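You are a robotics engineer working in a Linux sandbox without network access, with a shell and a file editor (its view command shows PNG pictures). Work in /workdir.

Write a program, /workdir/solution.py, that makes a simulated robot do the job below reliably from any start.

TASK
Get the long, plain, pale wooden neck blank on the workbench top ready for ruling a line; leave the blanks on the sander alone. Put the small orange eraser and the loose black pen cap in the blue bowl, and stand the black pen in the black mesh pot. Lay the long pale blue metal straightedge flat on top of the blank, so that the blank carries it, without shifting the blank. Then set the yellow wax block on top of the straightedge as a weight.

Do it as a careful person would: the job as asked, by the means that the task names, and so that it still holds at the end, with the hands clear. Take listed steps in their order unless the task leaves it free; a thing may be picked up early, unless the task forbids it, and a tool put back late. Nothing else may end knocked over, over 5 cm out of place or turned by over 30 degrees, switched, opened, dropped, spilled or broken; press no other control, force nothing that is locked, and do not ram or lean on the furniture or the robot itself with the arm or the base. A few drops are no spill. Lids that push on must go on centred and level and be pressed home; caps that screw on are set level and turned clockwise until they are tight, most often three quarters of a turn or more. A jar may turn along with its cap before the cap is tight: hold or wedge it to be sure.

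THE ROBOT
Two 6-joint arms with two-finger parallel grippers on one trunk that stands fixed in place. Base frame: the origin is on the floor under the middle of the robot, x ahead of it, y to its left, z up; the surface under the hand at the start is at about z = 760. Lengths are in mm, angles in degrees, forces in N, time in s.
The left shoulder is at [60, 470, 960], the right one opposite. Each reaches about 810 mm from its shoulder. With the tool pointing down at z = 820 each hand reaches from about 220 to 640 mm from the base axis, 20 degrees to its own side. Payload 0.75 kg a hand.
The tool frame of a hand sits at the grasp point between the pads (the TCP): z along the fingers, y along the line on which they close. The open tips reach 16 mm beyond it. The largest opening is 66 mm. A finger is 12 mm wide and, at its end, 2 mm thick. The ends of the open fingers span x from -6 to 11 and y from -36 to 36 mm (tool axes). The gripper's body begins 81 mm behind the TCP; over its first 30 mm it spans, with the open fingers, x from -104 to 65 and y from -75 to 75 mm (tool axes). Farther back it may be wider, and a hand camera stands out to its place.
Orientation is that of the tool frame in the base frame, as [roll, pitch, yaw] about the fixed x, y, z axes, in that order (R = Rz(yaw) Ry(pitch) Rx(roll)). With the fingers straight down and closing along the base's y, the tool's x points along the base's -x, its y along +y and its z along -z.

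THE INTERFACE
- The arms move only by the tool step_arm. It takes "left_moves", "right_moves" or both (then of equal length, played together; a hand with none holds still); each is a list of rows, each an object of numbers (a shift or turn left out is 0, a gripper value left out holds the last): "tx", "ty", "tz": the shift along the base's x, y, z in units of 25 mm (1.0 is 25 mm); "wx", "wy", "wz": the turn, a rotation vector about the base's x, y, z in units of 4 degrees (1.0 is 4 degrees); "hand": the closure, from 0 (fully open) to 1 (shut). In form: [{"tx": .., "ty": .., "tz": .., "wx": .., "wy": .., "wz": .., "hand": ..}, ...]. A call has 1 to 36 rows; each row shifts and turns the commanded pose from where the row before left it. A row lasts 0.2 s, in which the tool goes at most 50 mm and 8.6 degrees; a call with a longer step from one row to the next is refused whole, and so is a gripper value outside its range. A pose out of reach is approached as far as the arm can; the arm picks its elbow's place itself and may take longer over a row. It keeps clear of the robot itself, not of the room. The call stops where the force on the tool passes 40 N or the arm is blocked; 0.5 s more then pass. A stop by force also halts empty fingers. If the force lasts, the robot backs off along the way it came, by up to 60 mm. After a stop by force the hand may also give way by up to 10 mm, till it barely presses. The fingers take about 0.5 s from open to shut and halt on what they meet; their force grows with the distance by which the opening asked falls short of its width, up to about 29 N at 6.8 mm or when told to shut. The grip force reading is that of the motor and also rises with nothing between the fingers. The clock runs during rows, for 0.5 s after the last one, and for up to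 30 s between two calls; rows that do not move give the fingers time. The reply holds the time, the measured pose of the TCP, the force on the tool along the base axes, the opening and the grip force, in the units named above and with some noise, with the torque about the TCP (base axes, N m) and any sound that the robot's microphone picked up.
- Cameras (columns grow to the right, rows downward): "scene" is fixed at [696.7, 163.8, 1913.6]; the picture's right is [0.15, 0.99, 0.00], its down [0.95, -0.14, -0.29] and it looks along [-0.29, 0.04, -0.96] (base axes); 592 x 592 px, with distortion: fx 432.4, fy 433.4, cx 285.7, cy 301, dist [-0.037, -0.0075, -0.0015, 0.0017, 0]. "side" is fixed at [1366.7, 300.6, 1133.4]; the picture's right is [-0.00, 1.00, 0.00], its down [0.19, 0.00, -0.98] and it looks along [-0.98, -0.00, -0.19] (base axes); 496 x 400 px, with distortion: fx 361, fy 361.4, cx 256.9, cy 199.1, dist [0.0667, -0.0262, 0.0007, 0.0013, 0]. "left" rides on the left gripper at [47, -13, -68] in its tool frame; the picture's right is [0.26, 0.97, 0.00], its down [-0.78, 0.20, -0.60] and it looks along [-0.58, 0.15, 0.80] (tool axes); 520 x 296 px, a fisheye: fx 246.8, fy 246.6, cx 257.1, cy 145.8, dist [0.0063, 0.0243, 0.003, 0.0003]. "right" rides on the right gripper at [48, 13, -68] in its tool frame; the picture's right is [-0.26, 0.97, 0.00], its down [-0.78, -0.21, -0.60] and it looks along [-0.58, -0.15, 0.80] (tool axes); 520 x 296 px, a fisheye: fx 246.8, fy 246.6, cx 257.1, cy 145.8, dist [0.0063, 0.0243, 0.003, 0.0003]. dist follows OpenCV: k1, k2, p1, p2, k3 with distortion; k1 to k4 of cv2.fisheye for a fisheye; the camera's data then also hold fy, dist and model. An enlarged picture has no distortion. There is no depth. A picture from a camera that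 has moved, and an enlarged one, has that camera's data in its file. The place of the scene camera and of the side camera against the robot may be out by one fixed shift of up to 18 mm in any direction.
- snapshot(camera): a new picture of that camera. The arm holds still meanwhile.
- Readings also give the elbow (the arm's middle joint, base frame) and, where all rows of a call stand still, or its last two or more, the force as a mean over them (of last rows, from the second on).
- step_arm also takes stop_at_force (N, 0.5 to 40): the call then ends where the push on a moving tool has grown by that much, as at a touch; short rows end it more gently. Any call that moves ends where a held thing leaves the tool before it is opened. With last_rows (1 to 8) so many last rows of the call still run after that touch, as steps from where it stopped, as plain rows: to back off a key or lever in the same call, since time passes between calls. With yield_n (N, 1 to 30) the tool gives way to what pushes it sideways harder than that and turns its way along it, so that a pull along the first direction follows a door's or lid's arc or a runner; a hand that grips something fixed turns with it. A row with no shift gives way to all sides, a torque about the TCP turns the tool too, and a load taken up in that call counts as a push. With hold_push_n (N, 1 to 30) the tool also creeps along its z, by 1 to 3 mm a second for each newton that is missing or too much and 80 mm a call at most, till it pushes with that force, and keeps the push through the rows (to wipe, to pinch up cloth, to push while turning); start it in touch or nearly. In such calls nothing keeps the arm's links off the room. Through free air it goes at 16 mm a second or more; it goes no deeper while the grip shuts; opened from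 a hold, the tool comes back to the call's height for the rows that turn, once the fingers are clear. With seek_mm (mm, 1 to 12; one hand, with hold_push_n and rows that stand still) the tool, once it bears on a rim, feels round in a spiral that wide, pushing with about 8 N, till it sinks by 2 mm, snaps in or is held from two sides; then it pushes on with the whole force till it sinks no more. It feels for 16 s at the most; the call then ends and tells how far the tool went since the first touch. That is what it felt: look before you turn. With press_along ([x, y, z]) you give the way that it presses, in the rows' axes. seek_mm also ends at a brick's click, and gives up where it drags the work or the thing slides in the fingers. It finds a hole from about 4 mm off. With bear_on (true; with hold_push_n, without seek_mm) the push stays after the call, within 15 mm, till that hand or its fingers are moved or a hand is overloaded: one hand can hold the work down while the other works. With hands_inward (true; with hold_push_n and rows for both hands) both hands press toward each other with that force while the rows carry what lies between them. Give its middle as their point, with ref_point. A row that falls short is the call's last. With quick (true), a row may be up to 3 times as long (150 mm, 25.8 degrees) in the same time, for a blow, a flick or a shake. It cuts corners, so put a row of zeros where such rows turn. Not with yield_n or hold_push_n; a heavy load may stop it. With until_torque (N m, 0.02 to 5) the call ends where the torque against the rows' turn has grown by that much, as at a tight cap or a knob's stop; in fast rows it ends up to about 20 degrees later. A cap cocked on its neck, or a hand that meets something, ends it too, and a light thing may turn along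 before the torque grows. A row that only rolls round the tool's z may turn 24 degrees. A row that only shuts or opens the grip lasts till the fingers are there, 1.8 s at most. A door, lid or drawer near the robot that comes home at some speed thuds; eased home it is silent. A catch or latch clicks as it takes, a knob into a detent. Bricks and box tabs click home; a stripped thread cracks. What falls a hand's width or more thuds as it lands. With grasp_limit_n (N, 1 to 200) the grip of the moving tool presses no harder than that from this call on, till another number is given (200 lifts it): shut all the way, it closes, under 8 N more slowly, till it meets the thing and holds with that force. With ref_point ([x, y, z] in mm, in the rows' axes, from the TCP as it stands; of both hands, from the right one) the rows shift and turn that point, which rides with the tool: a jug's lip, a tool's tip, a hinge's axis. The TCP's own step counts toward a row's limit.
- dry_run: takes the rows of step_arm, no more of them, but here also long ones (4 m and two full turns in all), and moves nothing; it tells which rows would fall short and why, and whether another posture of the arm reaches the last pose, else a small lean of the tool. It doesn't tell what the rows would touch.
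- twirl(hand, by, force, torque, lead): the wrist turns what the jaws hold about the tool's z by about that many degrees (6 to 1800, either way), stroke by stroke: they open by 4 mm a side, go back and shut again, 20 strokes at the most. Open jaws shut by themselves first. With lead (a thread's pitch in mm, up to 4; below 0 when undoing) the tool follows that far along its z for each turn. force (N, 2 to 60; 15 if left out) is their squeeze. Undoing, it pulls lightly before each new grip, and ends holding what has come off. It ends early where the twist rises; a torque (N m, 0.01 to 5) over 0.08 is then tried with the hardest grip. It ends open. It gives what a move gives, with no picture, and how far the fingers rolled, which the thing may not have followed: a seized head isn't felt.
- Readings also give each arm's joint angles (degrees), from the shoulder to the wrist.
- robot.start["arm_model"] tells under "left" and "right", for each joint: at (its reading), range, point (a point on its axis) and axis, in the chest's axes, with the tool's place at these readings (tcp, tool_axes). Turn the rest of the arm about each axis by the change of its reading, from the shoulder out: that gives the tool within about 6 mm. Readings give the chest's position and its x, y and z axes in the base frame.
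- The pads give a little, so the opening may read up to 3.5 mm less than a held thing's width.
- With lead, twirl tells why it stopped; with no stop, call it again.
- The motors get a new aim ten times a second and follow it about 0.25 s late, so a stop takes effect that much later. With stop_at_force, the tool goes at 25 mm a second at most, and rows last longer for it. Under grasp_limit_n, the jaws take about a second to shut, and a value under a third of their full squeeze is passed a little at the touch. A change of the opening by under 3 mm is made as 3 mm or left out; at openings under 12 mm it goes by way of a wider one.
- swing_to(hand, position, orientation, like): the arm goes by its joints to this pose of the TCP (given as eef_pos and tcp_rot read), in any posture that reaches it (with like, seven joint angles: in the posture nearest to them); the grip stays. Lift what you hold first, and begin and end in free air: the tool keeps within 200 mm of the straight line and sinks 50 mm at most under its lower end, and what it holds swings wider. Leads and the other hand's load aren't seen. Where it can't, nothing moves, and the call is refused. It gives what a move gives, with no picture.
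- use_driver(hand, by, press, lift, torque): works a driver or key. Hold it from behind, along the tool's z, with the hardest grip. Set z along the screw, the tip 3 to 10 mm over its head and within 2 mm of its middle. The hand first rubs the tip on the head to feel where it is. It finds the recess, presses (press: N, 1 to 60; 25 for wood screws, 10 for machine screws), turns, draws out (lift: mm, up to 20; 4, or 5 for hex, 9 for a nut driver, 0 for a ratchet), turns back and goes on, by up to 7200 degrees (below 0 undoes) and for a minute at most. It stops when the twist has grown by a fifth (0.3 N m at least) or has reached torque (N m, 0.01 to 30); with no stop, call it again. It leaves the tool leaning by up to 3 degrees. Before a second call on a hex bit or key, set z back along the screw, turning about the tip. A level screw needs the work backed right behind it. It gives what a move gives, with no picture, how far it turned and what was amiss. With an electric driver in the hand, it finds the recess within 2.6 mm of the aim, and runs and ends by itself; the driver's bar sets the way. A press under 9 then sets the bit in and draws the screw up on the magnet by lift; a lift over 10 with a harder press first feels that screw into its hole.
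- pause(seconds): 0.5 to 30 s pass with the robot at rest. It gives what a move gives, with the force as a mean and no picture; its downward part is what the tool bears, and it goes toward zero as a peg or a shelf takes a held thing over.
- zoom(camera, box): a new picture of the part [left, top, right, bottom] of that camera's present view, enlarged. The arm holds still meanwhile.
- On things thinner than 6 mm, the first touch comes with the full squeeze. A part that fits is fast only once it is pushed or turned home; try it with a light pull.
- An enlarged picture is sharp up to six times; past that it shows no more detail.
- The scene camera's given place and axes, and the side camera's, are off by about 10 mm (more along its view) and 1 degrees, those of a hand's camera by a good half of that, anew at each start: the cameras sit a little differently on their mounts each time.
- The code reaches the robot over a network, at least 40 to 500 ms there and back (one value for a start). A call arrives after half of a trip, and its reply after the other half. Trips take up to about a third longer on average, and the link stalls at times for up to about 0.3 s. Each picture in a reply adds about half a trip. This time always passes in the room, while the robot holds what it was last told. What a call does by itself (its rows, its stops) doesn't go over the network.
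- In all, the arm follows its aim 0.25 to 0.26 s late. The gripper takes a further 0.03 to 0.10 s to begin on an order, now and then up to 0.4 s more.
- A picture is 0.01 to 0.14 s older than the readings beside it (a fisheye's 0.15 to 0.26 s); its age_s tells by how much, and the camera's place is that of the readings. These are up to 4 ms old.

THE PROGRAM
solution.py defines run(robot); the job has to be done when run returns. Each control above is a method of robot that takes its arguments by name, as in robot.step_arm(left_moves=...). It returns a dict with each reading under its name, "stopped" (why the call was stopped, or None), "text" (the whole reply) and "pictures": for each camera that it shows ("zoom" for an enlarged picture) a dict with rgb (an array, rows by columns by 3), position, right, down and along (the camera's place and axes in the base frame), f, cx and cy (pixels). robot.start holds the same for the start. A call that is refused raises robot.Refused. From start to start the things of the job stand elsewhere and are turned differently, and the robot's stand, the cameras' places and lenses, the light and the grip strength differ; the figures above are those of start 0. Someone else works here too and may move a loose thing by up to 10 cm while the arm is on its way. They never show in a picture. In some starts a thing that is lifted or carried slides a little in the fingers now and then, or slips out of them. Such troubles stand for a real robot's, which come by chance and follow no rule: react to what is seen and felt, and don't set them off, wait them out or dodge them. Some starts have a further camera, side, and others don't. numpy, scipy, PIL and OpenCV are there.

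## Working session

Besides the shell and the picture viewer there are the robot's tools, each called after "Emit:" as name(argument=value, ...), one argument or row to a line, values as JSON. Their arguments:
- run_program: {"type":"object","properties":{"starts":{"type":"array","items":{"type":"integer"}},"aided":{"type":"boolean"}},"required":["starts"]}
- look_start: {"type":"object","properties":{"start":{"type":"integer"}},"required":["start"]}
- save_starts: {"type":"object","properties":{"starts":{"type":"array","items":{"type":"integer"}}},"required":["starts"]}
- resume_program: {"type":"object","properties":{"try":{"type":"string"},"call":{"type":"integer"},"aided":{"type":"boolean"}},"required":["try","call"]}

Start 0 reads:
time: 0.0
left_eef_pos: [348.8, 366.9, 1066.3]
left_tcp_rot: [179.9, -0.4, 180.0]
left_force: [-0.5, -0.7, 0.2]
left_wrist_torque: [0.02, 0.06, 0.0]
left_finger_gap: 65.9
left_grasp_force: 0.2
left_joint angles: [19.6, -9.7, 0.0, 99.6, 0.0, 90.6, 19.5]
left_elbow: [67.9, 467.1, 1265.7]
right_eef_pos: [289.9, -15.7, 1042.7]
right_tcp_rot: [-179.3, -0.3, 179.7]
right_force: [-0.3, -1.0, 0.5]
right_wrist_torque: [0.0, 0.0, -0.03]
right_finger_gap: 65.9
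right_grasp_force: 0.2
right_joint angles: [63.2, 34.9, 0.0, 41.6, 0.0, 104.3, 63.4]
right_elbow: [158.9, -273.0, 1172.0]
chest position: [-0.0, -0.0, 959.9]
chest axes: [[1.0, 0.0, 0.0], [0.0, 1.0, 0.0], [0.0, 0.0, 1.0]]
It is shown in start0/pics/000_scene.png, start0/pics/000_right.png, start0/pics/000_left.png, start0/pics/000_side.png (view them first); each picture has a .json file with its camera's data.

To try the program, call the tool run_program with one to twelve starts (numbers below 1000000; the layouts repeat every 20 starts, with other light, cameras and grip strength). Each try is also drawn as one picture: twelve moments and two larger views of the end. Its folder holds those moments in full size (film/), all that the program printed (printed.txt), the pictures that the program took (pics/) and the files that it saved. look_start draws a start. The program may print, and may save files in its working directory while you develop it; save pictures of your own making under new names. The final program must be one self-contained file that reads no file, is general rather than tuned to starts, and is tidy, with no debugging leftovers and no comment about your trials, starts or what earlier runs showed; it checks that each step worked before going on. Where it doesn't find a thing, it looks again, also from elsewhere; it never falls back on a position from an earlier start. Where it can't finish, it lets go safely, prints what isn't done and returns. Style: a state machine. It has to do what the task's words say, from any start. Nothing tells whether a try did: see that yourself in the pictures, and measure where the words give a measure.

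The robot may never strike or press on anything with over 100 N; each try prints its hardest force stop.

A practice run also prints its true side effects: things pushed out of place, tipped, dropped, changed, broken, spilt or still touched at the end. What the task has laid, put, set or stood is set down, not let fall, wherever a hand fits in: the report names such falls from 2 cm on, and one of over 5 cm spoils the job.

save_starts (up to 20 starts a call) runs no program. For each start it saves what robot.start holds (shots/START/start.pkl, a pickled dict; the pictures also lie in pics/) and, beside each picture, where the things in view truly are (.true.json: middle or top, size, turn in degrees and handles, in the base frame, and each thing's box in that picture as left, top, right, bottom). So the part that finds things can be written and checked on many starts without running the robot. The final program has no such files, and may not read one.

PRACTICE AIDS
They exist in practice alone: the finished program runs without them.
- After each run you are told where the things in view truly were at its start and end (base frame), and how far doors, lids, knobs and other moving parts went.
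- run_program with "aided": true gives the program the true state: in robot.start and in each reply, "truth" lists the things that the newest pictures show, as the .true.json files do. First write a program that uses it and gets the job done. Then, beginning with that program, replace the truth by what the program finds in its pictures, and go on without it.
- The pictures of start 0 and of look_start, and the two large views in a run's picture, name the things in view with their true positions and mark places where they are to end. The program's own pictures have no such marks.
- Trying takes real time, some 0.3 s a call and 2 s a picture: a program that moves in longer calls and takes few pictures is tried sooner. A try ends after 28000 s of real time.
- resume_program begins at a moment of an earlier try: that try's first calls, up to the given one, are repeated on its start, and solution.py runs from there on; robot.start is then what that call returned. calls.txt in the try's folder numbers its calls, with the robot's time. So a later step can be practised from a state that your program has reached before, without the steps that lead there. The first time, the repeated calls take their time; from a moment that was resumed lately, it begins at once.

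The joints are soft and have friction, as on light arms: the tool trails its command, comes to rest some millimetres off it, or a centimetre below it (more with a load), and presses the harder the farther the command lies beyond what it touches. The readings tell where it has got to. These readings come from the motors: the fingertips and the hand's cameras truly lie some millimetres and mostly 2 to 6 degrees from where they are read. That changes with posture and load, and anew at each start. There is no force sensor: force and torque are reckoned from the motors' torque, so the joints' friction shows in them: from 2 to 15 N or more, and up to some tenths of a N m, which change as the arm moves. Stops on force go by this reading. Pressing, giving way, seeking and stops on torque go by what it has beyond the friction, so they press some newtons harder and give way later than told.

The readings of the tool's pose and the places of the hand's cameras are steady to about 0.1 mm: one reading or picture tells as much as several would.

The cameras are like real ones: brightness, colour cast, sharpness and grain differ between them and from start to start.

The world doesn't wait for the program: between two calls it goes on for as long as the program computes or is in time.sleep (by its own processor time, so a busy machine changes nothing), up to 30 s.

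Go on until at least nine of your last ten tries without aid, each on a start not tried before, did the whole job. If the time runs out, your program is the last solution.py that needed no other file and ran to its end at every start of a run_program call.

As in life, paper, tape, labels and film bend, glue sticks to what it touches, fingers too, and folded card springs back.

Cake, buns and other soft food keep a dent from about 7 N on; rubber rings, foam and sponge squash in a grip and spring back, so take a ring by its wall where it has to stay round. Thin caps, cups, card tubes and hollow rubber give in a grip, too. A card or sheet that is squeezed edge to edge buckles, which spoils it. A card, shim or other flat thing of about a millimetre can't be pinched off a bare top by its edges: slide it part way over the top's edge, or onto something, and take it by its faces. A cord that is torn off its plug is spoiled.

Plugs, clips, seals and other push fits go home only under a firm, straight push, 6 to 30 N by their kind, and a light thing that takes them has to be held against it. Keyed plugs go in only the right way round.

```bash
cd /workdir; ls -laR . | head -50; nproc; free -g; python3 -c "import cv2, numpy, scipy, sys; print(cv2.__version__, numpy.__version__, scipy.__version__, sys.version)"
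```

```text
.:
total 16
drwxr-xr-x  4 agent agent 4096 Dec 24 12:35 .
drwxr-xr-x 22 root  root  4096 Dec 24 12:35 ..
drwxr-xr-x  2 agent agent 4096 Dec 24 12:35 pics
drwxr-xr-x  3 agent agent 4096 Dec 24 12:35 start0

./pics:
total 8
drwxr-xr-x 2 agent agent 4096 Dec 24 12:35 .
drwxr-xr-x 4 agent agent 4096 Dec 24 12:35 ..

./start0:
total 12
drwxr-xr-x 3 agent agent 4096 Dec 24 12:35 .
drwxr-xr-x 4 agent agent 4096 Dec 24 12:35 ..
drwxr-xr-x 2 agent agent 4096 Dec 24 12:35 pics

./start0/pics:
total 1188
drwxr-xr-x 2 agent agent   4096 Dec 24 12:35 .
drwxr-xr-x 3 agent agent   4096 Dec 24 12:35 ..
-rw-r--r-- 1 agent agent    268 Jan  1  1970 000_left.json
-rw-r--r-- 1 agent agent 253504 Jan  1  1970 000_left.png
-rw-r--r-- 1 agent agent    270 Jan  1  1970 000_right.json
-rw-r--r-- 1 agent agent 213890 Jan  1  1970 000_right.png
-rw-r--r-- 1 agent agent    274 Jan  1  1970 000_scene.json
-rw-r--r-- 1 agent agent 439460 Jan  1  1970 000_scene.png
-rw-r--r-- 1 agent agent    272 Jan  1  1970 000_side.json
-rw-r--r-- 1 agent agent 275212 Jan  1  1970 000_side.png
2
               total        used        free      shared  buff/cache   available
Mem:               3           0           3           0           0           3
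Swap:              0           0           0
4.12.0 2.3.5 1.16.1 3.13.15 (main, Aug  5 2026, 12:25:43) [GCC 15.3.0]
```

View /workdir/start0/pics/000_scene.png

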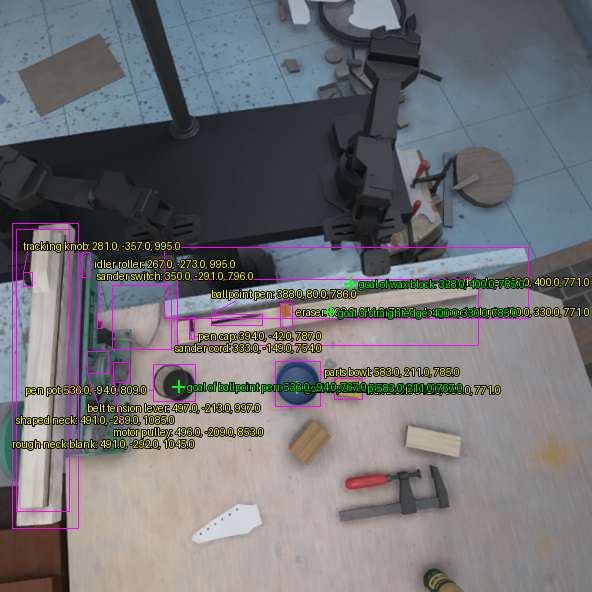

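View /workdir/start0/pics/000_right.png

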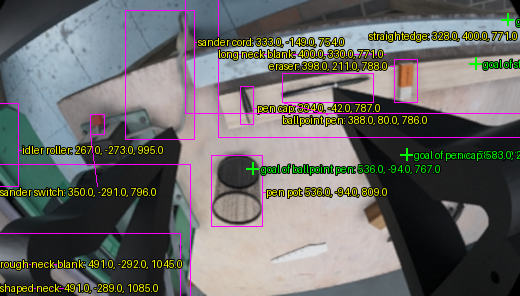

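View /workdir/start0/pics/000_left.png

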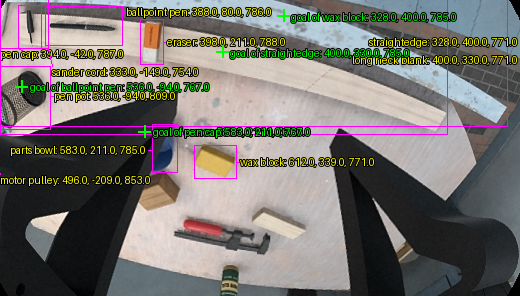

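View /workdir/start0/pics/000_side.png

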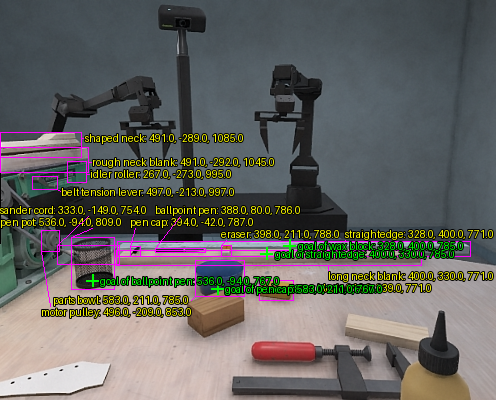

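Emit:
save_starts(
  starts=[0,1,2,3,4,5,6,7,8,9,10,11,12,13,14,15,16,17,18,19],
)

```text
shots/0: start.pkl, pics/000_scene.true.json, pics/000_right.true.json, pics/000_left.true.json, pics/000_side.true.json
shots/1: start.pkl, pics/000_scene.true.json, pics/000_right.true.json, pics/000_left.true.json, pics/000_side.true.json
shots/2: start.pkl, pics/000_scene.true.json, pics/000_right.true.json, pics/000_left.true.json, pics/000_side.true.json
shots/3: start.pkl, pics/000_scene.true.json, pics/000_right.true.json, pics/000_left.true.json, pics/000_side.true.json
shots/4: start.pkl, pics/000_scene.true.json, pics/000_right.true.json, pics/000_left.true.json, pics/000_side.true.json
shots/5: start.pkl, pics/000_scene.true.json, pics/000_right.true.json, pics/000_left.true.json, pics/000_side.true.json
shots/6: start.pkl, pics/000_scene.true.json, pics/000_right.true.json, pics/000_left.true.json, pics/000_side.true.json
shots/7: start.pkl, pics/000_scene.true.json, pics/000_right.true.json, pics/000_left.true.json, pics/000_side.true.json
shots/8: start.pkl, pics/000_scene.true.json, pics/000_right.true.json, pics/000_left.true.json, pics/000_side.true.json
shots/9: start.pkl, pics/000_scene.true.json, pics/000_right.true.json, pics/000_left.true.json, pics/000_side.true.json
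shots/10: start.pkl, pics/000_scene.true.json, pics/000_right.true.json, pics/000_left.true.json, pics/000_side.true.json
shots/11: start.pkl, pics/000_scene.true.json, pics/000_right.true.json, pics/000_left.true.json, pics/000_side.true.json
shots/12: start.pkl, pics/000_scene.true.json, pics/000_right.true.json, pics/000_left.true.json, pics/000_side.true.json
shots/13: start.pkl, pics/000_scene.true.json, pics/000_right.true.json, pics/000_left.true.json, pics/000_side.true.json
shots/14: start.pkl, pics/000_scene.true.json, pics/000_right.true.json, pics/000_left.true.json, pics/000_side.true.json
shots/15: start.pkl, pics/000_scene.true.json, pics/000_right.true.json, pics/000_left.true.json, pics/000_side.true.json
shots/16: start.pkl, pics/000_scene.true.json, pics/000_right.true.json, pics/000_left.true.json, pics/000_side.true.json
shots/17: start.pkl, pics/000_scene.true.json, pics/000_right.true.json, pics/000_left.true.json, pics/000_side.true.json
shots/18: start.pkl, pics/000_scene.true.json, pics/000_right.true.json, pics/000_left.true.json, pics/000_side.true.json
shots/19: start.pkl, pics/000_scene.true.json, pics/000_right.true.json, pics/000_left.true.json, pics/000_side.true.json
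```

```bash
cd /workdir; cat start0/pics/*.json; ls -R shots | head -40
```

```text
{"position": [300.8, 355.1, 1134.3], "right": [-0.2562, 0.9666, 0.0033], "down": [0.78, 0.2047, 0.5912], "along": [0.5708, 0.1541, -0.8065], "f": 246.8, "cx": 257.1, "cy": 145.8, "fy": 246.6, "dist": [0.0063, 0.0243, 0.003, 0.0003], "model": "fisheye", "age_s": 0.174}{"position": [242.9, -1.5, 1111.1], "right": [0.2611, 0.9652, -0.0139], "down": [0.7774, -0.2017, 0.5958], "along": [0.5723, -0.1663, -0.803], "f": 246.8, "cx": 257.1, "cy": 145.8, "fy": 246.6, "dist": [0.0063, 0.0243, 0.003, 0.0003], "model": "fisheye", "age_s": 0.166}{"position": [696.7, 163.8, 1913.6], "right": [0.1473, 0.9891, 0.0], "down": [0.9458, -0.1409, -0.2926], "along": [-0.2894, 0.0431, -0.9562], "f": 432.4, "cx": 285.7, "cy": 301.0, "fy": 433.4, "dist": [-0.037, -0.0075, -0.0015, 0.0017, 0], "model": "radial", "age_s": 0.033}{"position": [1366.7, 300.6, 1133.4], "right": [-0.0005, 1.0, 0.0], "down": [0.1913, 0.0001, -0.9815], "along": [-0.9815, -0.0005, -0.1913], "f": 361.0, "cx": 256.9, "cy": 199.1, "fy": 361.4, "dist": [0.0667, -0.0262, 0.0007, 0.0013, 0], "model": "radial", "age_s": 0.028}shots:
0
1
10
11
12
13
14
15
16
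17
18
19
2
3
4
5
6
7
8
9

shots/0:
pics
start.pkl

shots/0/pics:
000_left.json
000_left.png
000_left.true.json
000_right.json
000_right.png
000_right.true.json
000_scene.json
000_scene.png
000_scene.true.json
000_side.json
000_side.png
000_side.true.json
```

```bash
cd /workdir; python3 -c "
import json
print(json.dumps(json.load(open('shots/0/pics/000_scene.true.json')),indent=0).replace('\n',' '))
import pickle
s=pickle.load(open('shots/0/start.pkl','rb'))
for k,v in s.items():
    if k!='pictures': print(k,':',v)
for k,v in s['pictures'].items():
    print(k,{a:(b if a!='rgb' else b.shape) for a,b in v.items()})
"
```

```text
{ "time_s": 0.0, "things": [ { "name": "eraser", "centre": [ 398.0, 211.0, 788.0 ], "size": [ 62.0, 22.0, 12.0 ], "yaw": 0.0, "tilt": 0, "foot_top_z": [ 782.0, 794.0 ], "box": [ 280, 303, 292, 327 ] }, { "name": "parts bowl", "centre": [ 583.0, 211.0, 785.0 ], "size": [ 110.0, 107.0, 50.0 ], "yaw": -76.0, "tilt": 0, "foot_top_z": [ 760.0, 810.0 ], "box": [ 275, 361, 320, 406 ] }, { "name": "pen cap", "centre": [ 394.0, -42.0, 787.0 ], "size": [ 13.0, 12.0, 62.0 ], "yaw": -87.0, "tilt": 91, "foot_top_z": [ 779.0, 796.0 ], "box": [ 189, 317, 194, 339 ] }, { "name": "ballpoint pen", "centre": [ 388.0, 80.0, 786.0 ], "size": [ 9.0, 9.0, 140.0 ], "yaw": 1.0, "tilt": 90, "foot_top_z": [ 780.0, 792.0 ], "box": [ 211, 314, 262, 325 ] }, { "name": "pen pot", "centre": [ 536.0, -94.0, 809.0 ], "size": [ 80.0, 80.0, 98.0 ], "yaw": 142.0, "tilt": 0, "foot_top_z": [ 760.0, 858.0 ], "box": [ 153, 364, 195, 401 ] }, { "name": "straightedge", "centre": [ 328.0, 400.0, 771.0 ], "size": [ 1020.0, 44.0, 22.0 ], "yaw": -90.0, "tilt": 0, "foot_top_z": [ 760.0, 782.0 ], "box": [ 164, 247, 528, 318 ] }, { "name": "long neck blank", "centre": [ 400.0, 330.0, 771.0 ],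 "size": [ 822.0, 59.0, 22.0 ], "yaw": -90.0, "tilt": 0, "foot_top_z": [ 760.0, 782.0 ], "box": [ 177, 279, 478, 345 ] }, { "name": "wax block", "centre": [ 612.0, 339.0, 771.0 ], "size": [ 70.0, 45.0, 22.0 ], "yaw": -106.0, "tilt": 0, "foot_top_z": [ 760.0, 782.0 ], "box": [ 334, 378, 362, 399 ] }, { "name": "idler roller", "centre": [ 267.0, -273.0, 995.0 ], "moves": "slides", "axis": [ 1.0, -0.06, 0.0 ], "now": 0.0, "shut_open": [ 0.0, 6.0 ], "box": [ 82, 252, 90, 277 ] }, { "name": "belt tension lever", "centre": [ 497.0, -213.0, 997.0 ], "moves": "turns", "axis": [ -0.06, -1.0, 0.0 ], "pivot": [ 508.0, -226.0, 1005.0 ], "now": 0.0, "shut_open": [ 0.0, 60.0 ], "box": [ 87, 351, 108, 373 ] }, { "name": "sander cord", "centre": [ 333.0, -149.0, 754.0 ], "corners": [ [ 423.0, -172.0, 767.0 ], [ 252.0, -104.0, 739.0 ], [ 241.0, -114.0, 710.0 ], [ 393.0, -253.0, 795.0 ] ], "top_z": 795.0, "box": [ 112, 285, 171, 349 ] }, { "name": "shaped neck", "centre": [ 491.0, -289.0, 1085.0 ], "size": [ 540.0, 58.0, 46.0 ], "yaw": -4.0, "tilt": 0, "foot_top_z": [ 1062.0, 1108.0 ], "box": [ 16, 229, 69, 511 ] }, { "name": "motor pulley", "centre": [ 496.0, -209.0, 853.0 ], "moves": "turns", "axis": [ -0.06, -1.0, 0.0 ], "pivot": [ 495.0, -225.0, 853.0 ], "now": -0.0, "shut_open": [ 0.0, 360.0 ], "box": [ 113, 362, 129, 382 ] }, { "name": "rough neck blank", "centre": [ 491.0, -292.0, 1045.0 ], "size": [ 600.0, 66.0, 34.0 ], "yaw": -4.0, "tilt": 0, "foot_top_z": [ 1028.0, 1062.0 ], "box": [ 12, 223, 78, 528 ] }, { "name": "tracking knob", "centre": [ 281.0, -357.0, 995.0 ], "moves": "turns", "axis": [ -0.06, -1.0, 0.0 ], "pivot": [ 282.0, -352.0, 995.0 ], "now": -0.0, "shut_open": [ -270.0, 270.0 ], "box": [ 23, 272, 32, 286 ] }, { "name": "sander switch", "centre": [ 350.0, -291.0, 796.0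 ], "moves": "turns", "axis": [ 0.06, 1.0, 0.0 ], "pivot": [ 368.0, -292.0, 804.0 ], "now": -0.0, "shut_open": [ 0.0, 50.0 ], "box": [ 97, 321, 102, 328 ] } ] }
stopped : None
text : time: 0.0
left_eef_pos: [348.8, 366.9, 1066.3]
left_tcp_rot: [179.9, -0.4, 180.0]
left_force: [-0.5, -0.7, 0.2]
left_wrist_torque: [0.02, 0.06, 0.0]
left_finger_gap: 65.9
left_grasp_force: 0.2
left_joint angles: [19.6, -9.7, 0.0, 99.6, 0.0, 90.6, 19.5]
left_elbow: [67.9, 467.1, 1265.7]
right_eef_pos: [289.9, -15.7, 1042.7]
right_tcp_rot: [-179.3, -0.3, 179.7]
right_force: [-0.3, -1.0, 0.5]
right_wrist_torque: [0.0, 0.0, -0.03]
right_finger_gap: 65.9
right_grasp_force: 0.2
right_joint angles: [63.2, 34.9, 0.0, 41.6, 0.0, 104.3, 63.4]
right_elbow: [158.9, -273.0, 1172.0]
chest position: [-0.0, -0.0, 959.9]
chest axes: [[1.0, 0.0, 0.0], [0.0, 1.0, 0.0], [0.0, 0.0, 1.0]]
time : 0.0
left_eef_pos : [348.8, 366.9, 1066.3]
left_tcp_rot : [179.9, -0.4, 180.0]
left_force : [-0.5, -0.7, 0.2]
left_wrist_torque : [0.02, 0.06, 0.0]
left_finger_gap : 65.9
left_grasp_force : 0.2
left_joint angles : [19.6, -9.7, 0.0, 99.6, 0.0, 90.6, 19.5]
left_elbow : [67.9, 467.1, 1265.7]
right_eef_pos : [289.9, -15.7, 1042.7]
right_tcp_rot : [-179.3, -0.3, 179.7]
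right_force : [-0.3, -1.0, 0.5]
right_wrist_torque : [0.0, 0.0, -0.03]
right_finger_gap : 65.9
right_grasp_force : 0.2
right_joint angles : [63.2, 34.9, 0.0, 41.6, 0.0, 104.3, 63.4]
right_elbow : [158.9, -273.0, 1172.0]
chest position : [-0.0, -0.0, 959.9]
chest axes : [[1.0, 0.0, 0.0], [0.0, 1.0, 0.0], [0.0, 0.0, 1.0]]
arm_model : {'left': {'at': [19.6, -9.7, 0.0, 99.64, 0.03, 90.55, 19.55], 'range': [[-175.0, 175.0], [-104.0, 70.0], [0.0, 0.0], [2.0, 178.0], [-175.0, 175.0], [-105.0, 126.0], [-175.0, 175.0]], 'point': [[60.0, 470.0, -48.0], [60.0, 470.0, 0.0], [60.0, 470.0, 0.0], [67.7, 467.3, 305.7], [256.1, 400.2, 305.9], [350.3, 366.6, 306.0], [349.4, 366.9, 201.3]], 'axis': [[0.0, 0.0, -1.0], [0.3354, 0.9421, 0.0], [0.0, 0.0, 0.0], [0.3354, 0.9421, 0.0], [-0.9421, 0.3354, -0.0009], [0.3354, 0.9421, -0.0005], [0.0084, -0.0024, 1.0]], 'slides': [False, False, False, False, False, False, False], 'tcp': [348.7, 367.1, 106.3], 'tool_axes': [[-1.0, 0.0001, 0.0076], [0.0001, 1.0, 0.0024], [-0.0076, 0.0024, -1.0]]}, 'right': {'at': [63.19, 34.85, 0.0, 41.59, -0.03, 104.32, 63.42], 'range': [[-175.0, 175.0], [-104.0, 70.0], [0.0, 0.0], [2.0, 178.0], [-175.0, 175.0], [-105.0, 126.0], [-175.0, 175.0]], 'point': [[60.0, -470.0, -48.1], [60.0, -470.0, 0.0], [60.0, -470.0, 0.0], [159.4, -273.4, 212.2], [247.1, -99.9, 259.0], [290.9, -13.1, 282.5], [290.3, -14.4, 177.8]], 'axis': [[0.0, 0.0, 1.0], [-0.8925, 0.451, 0.0], [0.0, 0.0, 0.0], [-0.8925, 0.451, 0.0], [0.4385, 0.8676, 0.2344], [-0.8924, 0.4512, -0.0005], [-0.0055, -0.012, -0.9999]], 'slides': [False, False, False, False, False, False, False], 'tcp': [289.9, -15.5, 82.8], 'tool_axes': [[-1.0, 0.005, 0.0047], [0.0049, 0.9999, -0.0121], [-0.0047, -0.012, -0.9999]]}}
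scene {'position': array([ 696.7,  163.8, 1913.6]), 'right': array([0.1473, 0.9891, 0.    ]), 'down': array([ 0.9458, -0.1409, -0.2926]), 'along': array([-0.2894,  0.0431, -0.9562]), 'f': 432.4, 'cx': 285.7, 'cy': 301.0, 'fy': 433.4, 'dist': array([-0.037 , -0.0075, -0.0015,  0.0017,  0.    ]), 'model': 'radial', 'age_s': 0.033, 'rgb': (592, 592, 3)}
right {'position': array([ 242.9,   -1.5, 1111.1]), 'right': array([ 0.2611,  0.9652, -0.0139]), 'down': array([ 0.7774, -0.2017,  0.5958]), 'along': array([ 0.5723, -0.1663, -0.803 ]), 'f': 246.8, 'cx': 257.1, 'cy': 145.8, 'fy': 246.6, 'dist': array([0.0063, 0.0243, 0.003 , 0.0003]), 'model': 'fisheye', 'age_s': 0.166, 'rgb': (296, 520, 3)}
left {'position': array([ 300.8,  355.1, 1134.3]), 'right': array([-0.2562,  0.9666,  0.0033]), 'down': array([0.78  , 0.2047, 0.5912]), 'along': array([ 0.5708,  0.1541, -0.8065]), 'f': 246.8, 'cx': 257.1, 'cy': 145.8, 'fy': 246.6, 'dist': array([0.0063, 0.0243, 0.003 , 0.0003]), 'model': 'fisheye', 'age_s': 0.174, 'rgb': (296, 520, 3)}
side {'position': array([1366.7,  300.6, 1133.4]), 'right': array([-5.e-04,  1.e+00,  0.e+00]), 'down': array([ 1.913e-01,  1.000e-04, -9.815e-01]), 'along': array([-9.815e-01, -5.000e-04, -1.913e-01]), 'f': 361.0, 'cx': 256.9, 'cy': 199.1, 'fy': 361.4, 'dist': array([ 0.0667, -0.0262,  0.0007,  0.0013,  0.    ]), 'model': 'radial', 'age_s': 0.028, 'rgb': (400, 496, 3)}
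```

```bash
cd /workdir; mkdir -p view; python3 -c "
import cv2, numpy as np
for g in range(0,20,4):
    ims=[cv2.resize(cv2.imread(f'shots/{i}/pics/000_scene.png'),(700,700),interpolation=cv2.INTER_CUBIC) for i in range(g,g+4)]
    cv2.imwrite(f'view/scene{g}.png',np.vstack([np.hstack(ims[:2]),np.hstack(ims[2:])]))
"
```

```text
(no output)
```

View /workdir/view/scene0.png

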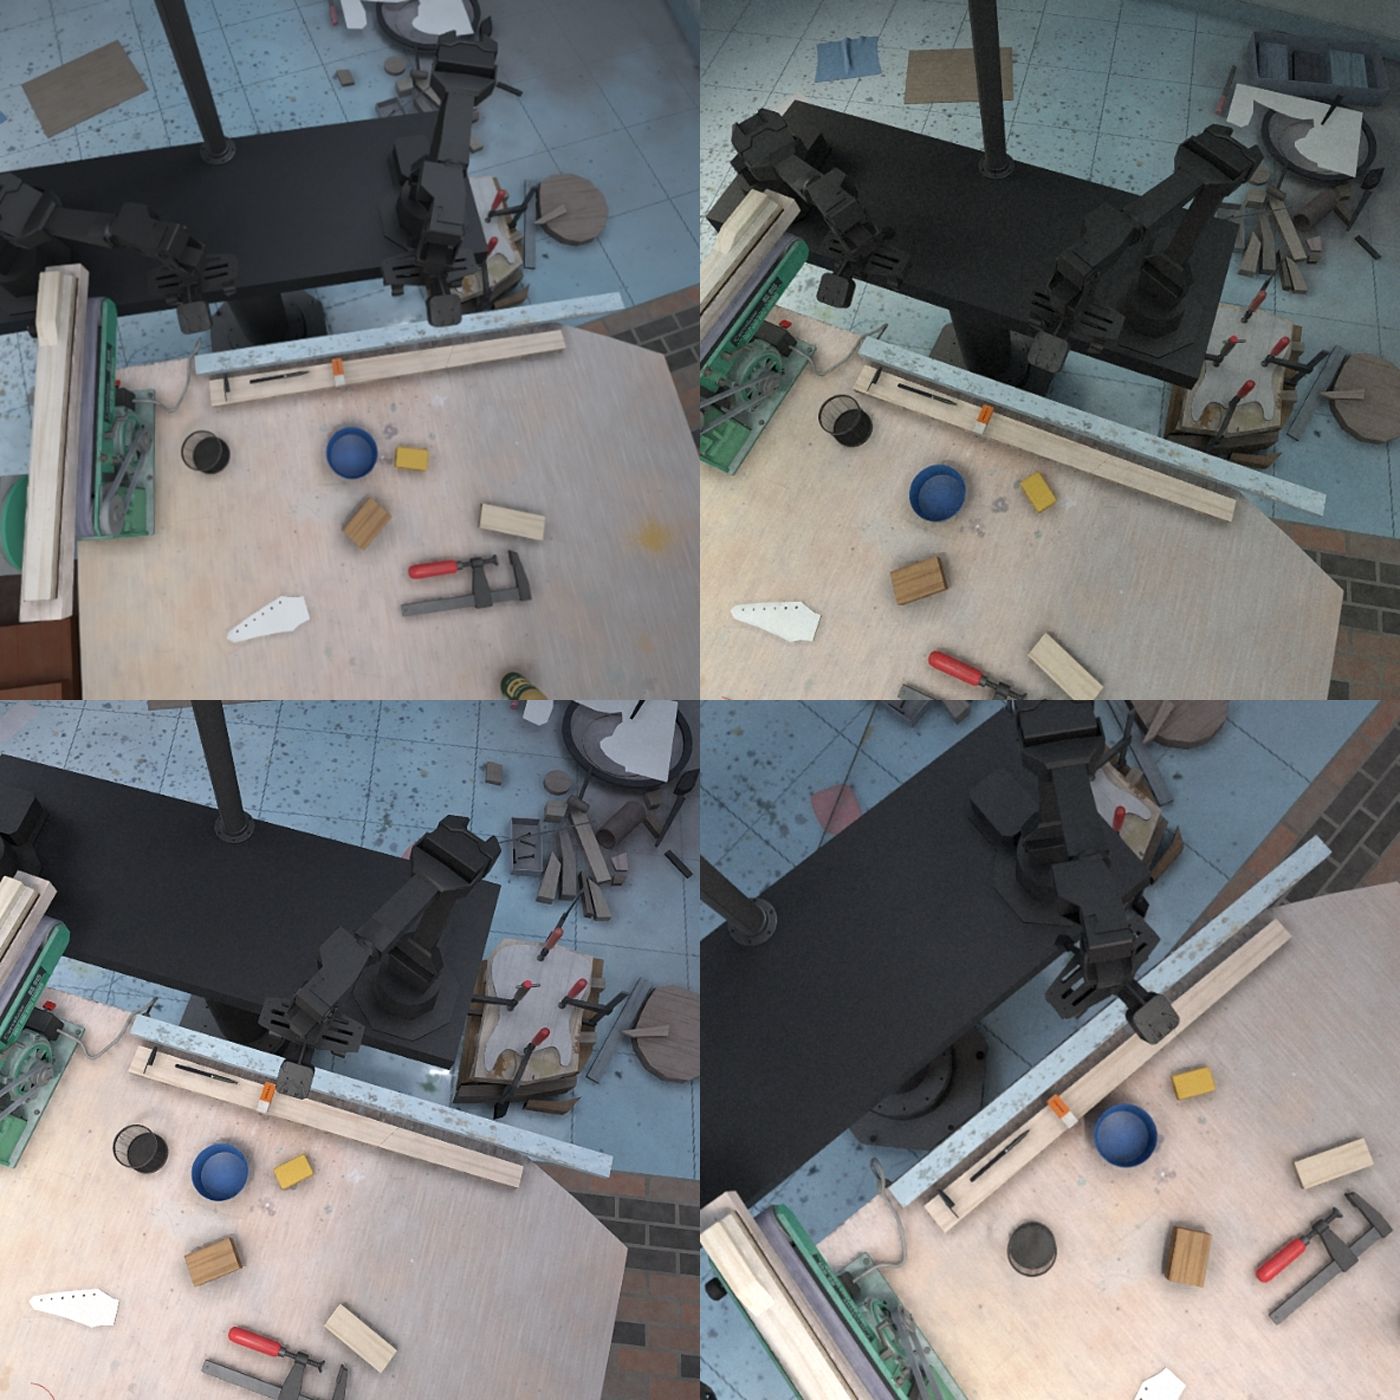

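```bash
cd /workdir; python3 -c "
import json,pickle,numpy as np
names=['long neck blank','straightedge','eraser','pen cap','ballpoint pen','pen pot','parts bowl','wax block','rough neck blank']
for n in names:
    print('==',n)
    for i in range(20):
        T={}
        for c in ['scene','left','right','side']:
            try:
                for t in json.load(open(f'shots/{i}/pics/000_{c}.true.json'))['things']: T[t['name']]=t
            except Exception as e: pass
        t=T.get(n)
        print(i, None if t is None else (t['centre'],t['size'],t['yaw'],t['tilt'],t['foot_top_z']))
"
```

```text
== long neck blank
0 ([400.0, 330.0, 771.0], [822.0, 59.0, 22.0], -90.0, 0, [760.0, 782.0])
1 ([400.0, 330.0, 771.0], [822.0, 59.0, 22.0], -90.0, 0, [760.0, 782.0])
2 ([350.0, 380.0, 771.0], [822.0, 59.0, 22.0], -90.0, 0, [760.0, 782.0])
3 ([400.0, 330.0, 771.0], [822.0, 59.0, 22.0], -90.0, 0, [760.0, 782.0])
4 ([350.0, 380.0, 771.0], [822.0, 59.0, 22.0], -90.0, 0, [760.0, 782.0])
5 ([400.0, 330.0, 771.0], [822.0, 59.0, 22.0], -90.0, 0, [760.0, 782.0])
6 ([400.0, 330.0, 771.0], [822.0, 59.0, 22.0], -90.0, 0, [760.0, 782.0])
7 ([400.0, 330.0, 771.0], [822.0, 59.0, 22.0], -90.0, 0, [760.0, 782.0])
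8 ([400.0, 330.0, 771.0], [822.0, 59.0, 22.0], -90.0, 0, [760.0, 782.0])
9 ([400.0, 330.0, 771.0], [822.0, 59.0, 22.0], -90.0, 0, [760.0, 782.0])
10 ([350.0, 380.0, 771.0], [822.0, 59.0, 22.0], -90.0, 0, [760.0, 782.0])
11 ([400.0, 330.0, 771.0], [822.0, 59.0, 22.0], -90.0, 0, [760.0, 782.0])
12 ([400.0, 330.0, 771.0], [822.0, 59.0, 22.0], -90.0, 0, [760.0, 782.0])
13 ([400.0, 330.0, 771.0], [822.0, 59.0, 22.0], -90.0, 0, [760.0, 782.0])
14 ([400.0, 330.0, 771.0], [822.0, 59.0, 22.0], -90.0, 0, [760.0, 782.0])
15 ([400.0, 330.0, 771.0], [822.0, 59.0, 22.0], -90.0, 0, [760.0, 782.0])
16 ([400.0, 330.0, 771.0], [822.0, 59.0, 22.0], -90.0, 0, [760.0, 782.0])
17 ([400.0, 330.0, 771.0], [822.0, 59.0, 22.0], -90.0, 0, [760.0, 782.0])
18 ([400.0, 330.0, 771.0], [822.0, 59.0, 22.0], -90.0, 0, [760.0, 782.0])
19 ([400.0, 330.0, 771.0], [822.0, 59.0, 22.0], -90.0, 0, [760.0, 782.0])
== straightedge
0 ([328.0, 400.0, 771.0], [1020.0, 44.0, 22.0], -90.0, 0, [760.0, 782.0])
1 ([328.0, 400.0, 771.0], [1020.0, 44.0, 22.0], -90.0, 0, [760.0, 782.0])
2 ([278.0, 450.0, 771.0], [1020.0, 44.0, 22.0], -90.0, 0, [760.0, 782.0])
3 ([328.0, 400.0, 771.0], [1020.0, 44.0, 22.0], -90.0, 0, [760.0, 782.0])
4 ([278.0, 450.0, 771.0], [1020.0, 44.0, 22.0], -90.0, 0, [760.0, 782.0])
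5 ([328.0, 400.0, 771.0], [1020.0, 44.0, 22.0], -90.0, 0, [760.0, 782.0])
6 ([328.0, 400.0, 771.0], [1020.0, 44.0, 22.0], -90.0, 0, [760.0, 782.0])
7 ([328.0, 400.0, 771.0], [1020.0, 44.0, 22.0], -90.0, 0, [760.0, 782.0])
8 ([328.0, 400.0, 771.0], [1020.0, 44.0, 22.0], -90.0, 0, [760.0, 782.0])
9 ([328.0, 400.0, 771.0], [1020.0, 44.0, 22.0], -90.0, 0, [760.0, 782.0])
10 ([278.0, 450.0, 771.0], [1020.0, 44.0, 22.0], -90.0, 0, [760.0, 782.0])
11 ([328.0, 400.0, 771.0], [1020.0, 44.0, 22.0], -90.0, 0, [760.0, 782.0])
12 ([328.0, 400.0, 771.0], [1020.0, 44.0, 22.0], -90.0, 0, [760.0, 782.0])
13 ([328.0, 400.0, 771.0], [1020.0, 44.0, 22.0], -90.0, 0, [760.0, 782.0])
14 ([328.0, 400.0, 771.0], [1020.0, 44.0, 22.0], -90.0, 0, [760.0, 782.0])
15 ([328.0, 400.0, 771.0], [1020.0, 44.0, 22.0], -90.0, 0, [760.0, 782.0])
16 ([328.0, 400.0, 771.0], [1020.0, 44.0, 22.0], -90.0, 0, [760.0, 782.0])
17 ([328.0, 400.0, 771.0], [1020.0, 44.0, 22.0], -90.0, 0, [760.0, 782.0])
18 ([328.0, 400.0, 771.0], [1020.0, 44.0, 22.0], -90.0, 0, [760.0, 782.0])
19 ([328.0, 400.0, 771.0], [1020.0, 44.0, 22.0], -90.0, 0, [760.0, 782.0])
== eraser
0 ([398.0, 211.0, 788.0], [62.0, 22.0, 12.0], 0.0, 0, [782.0, 794.0])
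1 ([398.0, 211.0, 788.0], [62.0, 22.0, 12.0], 0.0, 0, [782.0, 794.0])
2 ([348.0, 261.0, 788.0], [62.0, 22.0, 12.0], 0.0, 0, [782.0, 794.0])
3 ([398.0, 211.0, 788.0], [62.0, 22.0, 12.0], 0.0, 0, [782.0, 794.0])
4 ([348.0, 261.0, 788.0], [62.0, 22.0, 12.0], 0.0, 0, [782.0, 794.0])
5 ([398.0, 211.0, 788.0], [62.0, 22.0, 12.0], 0.0, 0, [782.0, 794.0])
6 ([398.0, 211.0, 788.0], [62.0, 22.0, 12.0], 0.0, 0, [782.0, 794.0])
7 ([398.0, 211.0, 788.0], [62.0, 22.0, 12.0], 0.0, 0, [782.0, 794.0])
8 ([398.0, 211.0, 788.0], [62.0, 22.0, 12.0], 0.0, 0, [782.0, 794.0])
9 ([398.0, 211.0, 788.0], [62.0, 22.0, 12.0], 0.0, 0, [782.0, 794.0])
10 ([348.0, 261.0, 788.0], [62.0, 22.0, 12.0], 0.0, 0, [782.0, 794.0])
11 ([398.0, 211.0, 788.0], [62.0, 22.0, 12.0], 0.0, 0, [782.0, 794.0])
12 ([398.0, 211.0, 788.0], [62.0, 22.0, 12.0], 0.0, 0, [782.0, 794.0])
13 ([398.0, 211.0, 788.0], [62.0, 22.0, 12.0], 0.0, 0, [782.0, 794.0])
14 ([398.0, 211.0, 788.0], [62.0, 22.0, 12.0], 0.0, 0, [782.0, 794.0])
15 ([398.0, 211.0, 788.0], [62.0, 22.0, 12.0], 0.0, 0, [782.0, 794.0])
16 ([398.0, 211.0, 788.0], [62.0, 22.0, 12.0], 0.0, 0, [782.0, 794.0])
17 ([398.0, 211.0, 788.0], [62.0, 22.0, 12.0], 0.0, 0, [782.0, 794.0])
18 ([398.0, 211.0, 788.0], [62.0, 22.0, 12.0], 0.0, 0, [782.0, 794.0])
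19 ([398.0, 211.0, 788.0], [62.0, 22.0, 12.0], 0.0, 0, [782.0, 794.0])
== pen cap
0 ([394.0, -42.0, 787.0], [13.0, 12.0, 62.0], -87.0, 91, [779.0, 796.0])
1 ([394.0, -42.0, 787.0], [13.0, 12.0, 62.0], -87.0, 91, [779.0, 796.0])
2 ([344.0, 8.0, 787.0], [13.0, 12.0, 62.0], -87.0, 91, [779.0, 796.0])
3 ([394.0, -42.0, 787.0], [13.0, 12.0, 62.0], -87.0, 91, [779.0, 796.0])
4 ([344.0, 8.0, 787.0], [13.0, 12.0, 62.0], -87.0, 91, [779.0, 796.0])
5 ([394.0, -42.0, 787.0], [13.0, 12.0, 62.0], -87.0, 91, [779.0, 796.0])
6 ([394.0, -42.0, 787.0], [13.0, 12.0, 62.0], -87.0, 91, [779.0, 796.0])
7 ([394.0, -42.0, 787.0], [13.0, 12.0, 62.0], -87.0, 91, [779.0, 796.0])
8 ([394.0, -42.0, 787.0], [13.0, 12.0, 62.0], -87.0, 91, [779.0, 796.0])
9 ([394.0, -42.0, 787.0], [13.0, 12.0, 62.0], -87.0, 91, [779.0, 796.0])
10 ([344.0, 8.0, 787.0], [13.0, 12.0, 62.0], -87.0, 91, [779.0, 796.0])
11 ([394.0, -42.0, 787.0], [13.0, 12.0, 62.0], -87.0, 91, [779.0, 796.0])
12 ([394.0, -42.0, 787.0], [13.0, 12.0, 62.0], -87.0, 91, [779.0, 796.0])
13 ([394.0, -42.0, 787.0], [13.0, 12.0, 62.0], -87.0, 91, [779.0, 796.0])
14 ([394.0, -42.0, 787.0], [13.0, 12.0, 62.0], -87.0, 91, [779.0, 796.0])
15 ([394.0, -42.0, 787.0], [13.0, 12.0, 62.0], -87.0, 91, [779.0, 796.0])
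16 ([394.0, -42.0, 787.0], [13.0, 12.0, 62.0], -87.0, 91, [779.0, 796.0])
17 ([394.0, -42.0, 787.0], [13.0, 12.0, 62.0], -87.0, 91, [779.0, 796.0])
18 ([394.0, -42.0, 787.0], [13.0, 12.0, 62.0], -87.0, 91, [779.0, 796.0])
19 ([394.0, -42.0, 787.0], [13.0, 12.0, 62.0], -87.0, 91, [779.0, 796.0])
== ballpoint pen
0 ([388.0, 80.0, 786.0], [9.0, 9.0, 140.0], 1.0, 90, [780.0, 792.0])
1 ([388.0, 80.0, 786.0], [9.0, 9.0, 140.0], 1.0, 90, [780.0, 792.0])
2 ([338.0, 130.0, 786.0], [9.0, 9.0, 140.0], 1.0, 90, [780.0, 792.0])
3 ([388.0, 80.0, 786.0], [9.0, 9.0, 140.0], 1.0, 90, [780.0, 792.0])
4 ([338.0, 130.0, 786.0], [9.0, 9.0, 140.0], 1.0, 90, [780.0, 792.0])
5 ([388.0, 80.0, 786.0], [9.0, 9.0, 140.0], 1.0, 90, [780.0, 792.0])
6 ([388.0, 80.0, 786.0], [9.0, 9.0, 140.0], 1.0, 90, [780.0, 792.0])
7 ([388.0, 80.0, 786.0], [9.0, 9.0, 140.0], 1.0, 90, [780.0, 792.0])
8 ([388.0, 80.0, 786.0], [9.0, 9.0, 140.0], 1.0, 90, [780.0, 792.0])
9 ([388.0, 80.0, 786.0], [9.0, 9.0, 140.0], 1.0, 90, [780.0, 792.0])
10 ([338.0, 130.0, 786.0], [9.0, 9.0, 140.0], 1.0, 90, [780.0, 792.0])
11 ([388.0, 80.0, 786.0], [9.0, 9.0, 140.0], 1.0, 90, [780.0, 792.0])
12 ([388.0, 80.0, 786.0], [9.0, 9.0, 140.0], 1.0, 90, [780.0, 792.0])
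13 ([388.0, 80.0, 786.0], [9.0, 9.0, 140.0], 1.0, 90, [780.0, 792.0])
14 ([388.0, 80.0, 786.0], [9.0, 9.0, 140.0], 1.0, 90, [780.0, 792.0])
15 ([388.0, 80.0, 786.0], [9.0, 9.0, 140.0], 1.0, 90, [780.0, 792.0])
16 ([388.0, 80.0, 786.0], [9.0, 9.0, 140.0], 1.0, 90, [780.0, 792.0])
17 ([388.0, 80.0, 786.0], [9.0, 9.0, 140.0], 1.0, 90, [780.0, 792.0])
18 ([388.0, 80.0, 786.0], [9.0, 9.0, 140.0], 1.0, 90, [780.0, 792.0])
19 ([388.0, 80.0, 786.0], [9.0, 9.0, 140.0], 1.0, 90, [780.0, 792.0])
== pen pot
0 ([536.0, -94.0, 809.0], [80.0, 80.0, 98.0], 142.0, 0, [760.0, 858.0])
1 ([505.0, -45.0, 809.0], [80.0, 80.0, 98.0], 106.0, 0, [760.0, 858.0])
2 ([523.0, 66.0, 809.0], [80.0, 80.0, 98.0], 162.0, 0, [760.0, 858.0])
3 ([544.0, 22.0, 809.0], [80.0, 80.0, 98.0], 6.0, 0, [760.0, 858.0])
4 ([500.0, 62.0, 809.0], [80.0, 80.0, 98.0], -77.0, 0, [760.0, 858.0])
5 ([535.0, -26.0, 809.0], [80.0, 80.0, 98.0], -127.0, 0, [760.0, 858.0])
6 ([558.0, -44.0, 809.0], [80.0, 80.0, 98.0], 175.0, 0, [760.0, 858.0])
7 ([495.0, -47.0, 809.0], [80.0, 80.0, 98.0], 114.0, 0, [760.0, 858.0])
8 ([493.0, -7.0, 809.0], [80.0, 80.0, 98.0], -88.0, 0, [760.0, 858.0])
9 ([531.0, -56.0, 809.0], [80.0, 80.0, 98.0], -153.0, 0, [760.0, 858.0])
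10 ([509.0, 69.0, 809.0], [80.0, 80.0, 98.0], -123.0, 0, [760.0, 858.0])
11 ([511.0, -96.0, 809.0], [80.0, 80.0, 98.0], -160.0, 0, [760.0, 858.0])
12 ([506.0, -91.0, 809.0], [80.0, 80.0, 98.0], -17.0, 0, [760.0, 858.0])
13 ([518.0, -15.0, 809.0], [80.0, 80.0, 98.0], -54.0, 0, [760.0, 858.0])
14 ([571.0, 31.0, 809.0], [80.0, 80.0, 98.0], -146.0, 0, [760.0, 858.0])
15 ([568.0, -7.0, 809.0], [80.0, 80.0, 98.0], -142.0, 0, [760.0, 858.0])
16 ([562.0, 47.0, 809.0], [80.0, 80.0, 98.0], 165.0, 0, [760.0, 858.0])
17 ([533.0, -80.0, 809.0], [80.0, 80.0, 98.0], 102.0, 0, [760.0, 858.0])
18 ([502.0, 5.0, 809.0], [80.0, 80.0, 98.0], -64.0, 0, [760.0, 858.0])
19 ([544.0, -70.0, 809.0], [80.0, 80.0, 98.0], -158.0, 0, [760.0, 858.0])
== parts bowl
0 ([583.0, 211.0, 785.0], [110.0, 107.0, 50.0], -76.0, 0, [760.0, 810.0])
1 ([571.0, 189.0, 785.0], [110.0, 107.0, 50.0], 169.0, 0, [760.0, 810.0])
2 ([518.0, 227.0, 785.0], [110.0, 107.0, 50.0], 69.0, 0, [760.0, 810.0])
3 ([501.0, 267.0, 785.0], [110.0, 107.0, 50.0], -92.0, 0, [760.0, 810.0])
4 ([551.0, 219.0, 785.0], [110.0, 107.0, 50.0], 90.0, 0, [760.0, 810.0])
5 ([582.0, 160.0, 785.0], [110.0, 107.0, 50.0], -143.0, 0, [760.0, 810.0])
6 ([527.0, 193.0, 785.0], [110.0, 107.0, 50.0], 67.0, 0, [760.0, 810.0])
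7 ([559.0, 107.0, 785.0], [110.0, 107.0, 50.0], 86.0, 0, [760.0, 810.0])
8 ([573.0, 149.0, 785.0], [110.0, 107.0, 50.0], 149.0, 0, [760.0, 810.0])
9 ([576.0, 92.0, 785.0], [110.0, 107.0, 50.0], -51.0, 0, [760.0, 810.0])
10 ([488.0, 244.0, 785.0], [110.0, 107.0, 50.0], 142.0, 0, [760.0, 810.0])
11 ([577.0, 182.0, 785.0], [110.0, 107.0, 50.0], -179.0, 0, [760.0, 810.0])
12 ([578.0, 169.0, 785.0], [110.0, 107.0, 50.0], -73.0, 0, [760.0, 810.0])
13 ([535.0, 170.0, 785.0], [110.0, 107.0, 50.0], -51.0, 0, [760.0, 810.0])
14 ([487.0, 160.0, 785.0], [110.0, 107.0, 50.0], -90.0, 0, [760.0, 810.0])
15 ([519.0, 143.0, 785.0], [110.0, 107.0, 50.0], 81.0, 0, [760.0, 810.0])
16 ([533.0, 197.0, 785.0], [110.0, 107.0, 50.0], -101.0, 0, [760.0, 810.0])
17 ([522.0, 155.0, 785.0], [110.0, 107.0, 50.0], 6.0, 0, [760.0, 810.0])
18 ([527.0, 188.0, 785.0], [110.0, 107.0, 50.0], -69.0, 0, [760.0, 810.0])
19 ([524.0, 160.0, 785.0], [110.0, 107.0, 50.0], -23.0, 0, [760.0, 810.0])
== wax block
0 ([612.0, 339.0, 771.0], [70.0, 45.0, 22.0], -106.0, 0, [760.0, 782.0])
1 ([495.0, 369.0, 771.0], [70.0, 45.0, 22.0], -127.0, 0, [760.0, 782.0])
2 ([471.0, 359.0, 771.0], [70.0, 45.0, 22.0], -46.0, 0, [760.0, 782.0])
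3 ([509.0, 425.0, 771.0], [70.0, 45.0, 22.0], 65.0, 0, [760.0, 782.0])
4 ([447.0, 324.0, 771.0], [70.0, 45.0, 22.0], -13.0, 0, [760.0, 782.0])
5 ([552.0, 311.0, 771.0], [70.0, 45.0, 22.0], -124.0, 0, [760.0, 782.0])
6 ([538.0, 374.0, 771.0], [70.0, 45.0, 22.0], -118.0, 0, [760.0, 782.0])
7 ([607.0, 259.0, 771.0], [70.0, 45.0, 22.0], 110.0, 0, [760.0, 782.0])
8 ([510.0, 283.0, 771.0], [70.0, 45.0, 22.0], 31.0, 0, [760.0, 782.0])
9 ([556.0, 287.0, 771.0], [70.0, 45.0, 22.0], -20.0, 0, [760.0, 782.0])
10 ([513.0, 449.0, 771.0], [70.0, 45.0, 22.0], 90.0, 0, [760.0, 782.0])
11 ([513.0, 337.0, 771.0], [70.0, 45.0, 22.0], 141.0, 0, [760.0, 782.0])
12 ([546.0, 425.0, 771.0], [70.0, 45.0, 22.0], -162.0, 0, [760.0, 782.0])
13 ([532.0, 434.0, 771.0], [70.0, 45.0, 22.0], 12.0, 0, [760.0, 782.0])
14 ([532.0, 280.0, 771.0], [70.0, 45.0, 22.0], -9.0, 0, [760.0, 782.0])
15 ([528.0, 339.0, 771.0], [70.0, 45.0, 22.0], 51.0, 0, [760.0, 782.0])
16 ([552.0, 400.0, 771.0], [70.0, 45.0, 22.0], 163.0, 0, [760.0, 782.0])
17 ([572.0, 377.0, 771.0], [70.0, 45.0, 22.0], 141.0, 0, [760.0, 782.0])
18 ([513.0, 348.0, 771.0], [70.0, 45.0, 22.0], 107.0, 0, [760.0, 782.0])
19 ([567.0, 408.0, 771.0], [70.0, 45.0, 22.0], -80.0, 0, [760.0, 782.0])
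== rough neck blank
0 ([491.0, -292.0, 1045.0], [600.0, 66.0, 34.0], -4.0, 0, [1028.0, 1062.0])
1 ([491.0, -292.0, 1045.0], [600.0, 66.0, 34.0], -4.0, 0, [1028.0, 1062.0])
2 ([441.0, -242.0, 1045.0], [600.0, 66.0, 34.0], -4.0, 0, [1028.0, 1062.0])
3 ([491.0, -292.0, 1045.0], [600.0, 66.0, 34.0], -4.0, 0, [1028.0, 1062.0])
4 ([441.0, -242.0, 1045.0], [600.0, 66.0, 34.0], -4.0, 0, [1028.0, 1062.0])
5 ([491.0, -292.0, 1045.0], [600.0, 66.0, 34.0], -4.0, 0, [1028.0, 1062.0])
6 ([491.0, -292.0, 1045.0], [600.0, 66.0, 34.0], -4.0, 0, [1028.0, 1062.0])
7 ([491.0, -292.0, 1045.0], [600.0, 66.0, 34.0], -4.0, 0, [1028.0, 1062.0])
8 ([491.0, -292.0, 1045.0], [600.0, 66.0, 34.0], -4.0, 0, [1028.0, 1062.0])
9 ([491.0, -292.0, 1045.0], [600.0, 66.0, 34.0], -4.0, 0, [1028.0, 1062.0])
10 ([441.0, -242.0, 1045.0], [600.0, 66.0, 34.0], -4.0, 0, [1028.0, 1062.0])
11 ([491.0, -292.0, 1045.0], [600.0, 66.0, 34.0], -4.0, 0, [1028.0, 1062.0])
12 ([491.0, -292.0, 1045.0], [600.0, 66.0, 34.0], -4.0, 0, [1028.0, 1062.0])
13 ([491.0, -292.0, 1045.0], [600.0, 66.0, 34.0], -4.0, 0, [1028.0, 1062.0])
14 ([491.0, -292.0, 1045.0], [600.0, 66.0, 34.0], -4.0, 0, [1028.0, 1062.0])
15 ([491.0, -292.0, 1045.0], [600.0, 66.0, 34.0], -4.0, 0, [1028.0, 1062.0])
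16 ([491.0, -292.0, 1045.0], [600.0, 66.0, 34.0], -4.0, 0, [1028.0, 1062.0])
17 ([491.0, -292.0, 1045.0], [600.0, 66.0, 34.0], -4.0, 0, [1028.0, 1062.0])
18 ([491.0, -292.0, 1045.0], [600.0, 66.0, 34.0], -4.0, 0, [1028.0, 1062.0])
19 ([491.0, -292.0, 1045.0], [600.0, 66.0, 34.0], -4.0, 0, [1028.0, 1062.0])
```

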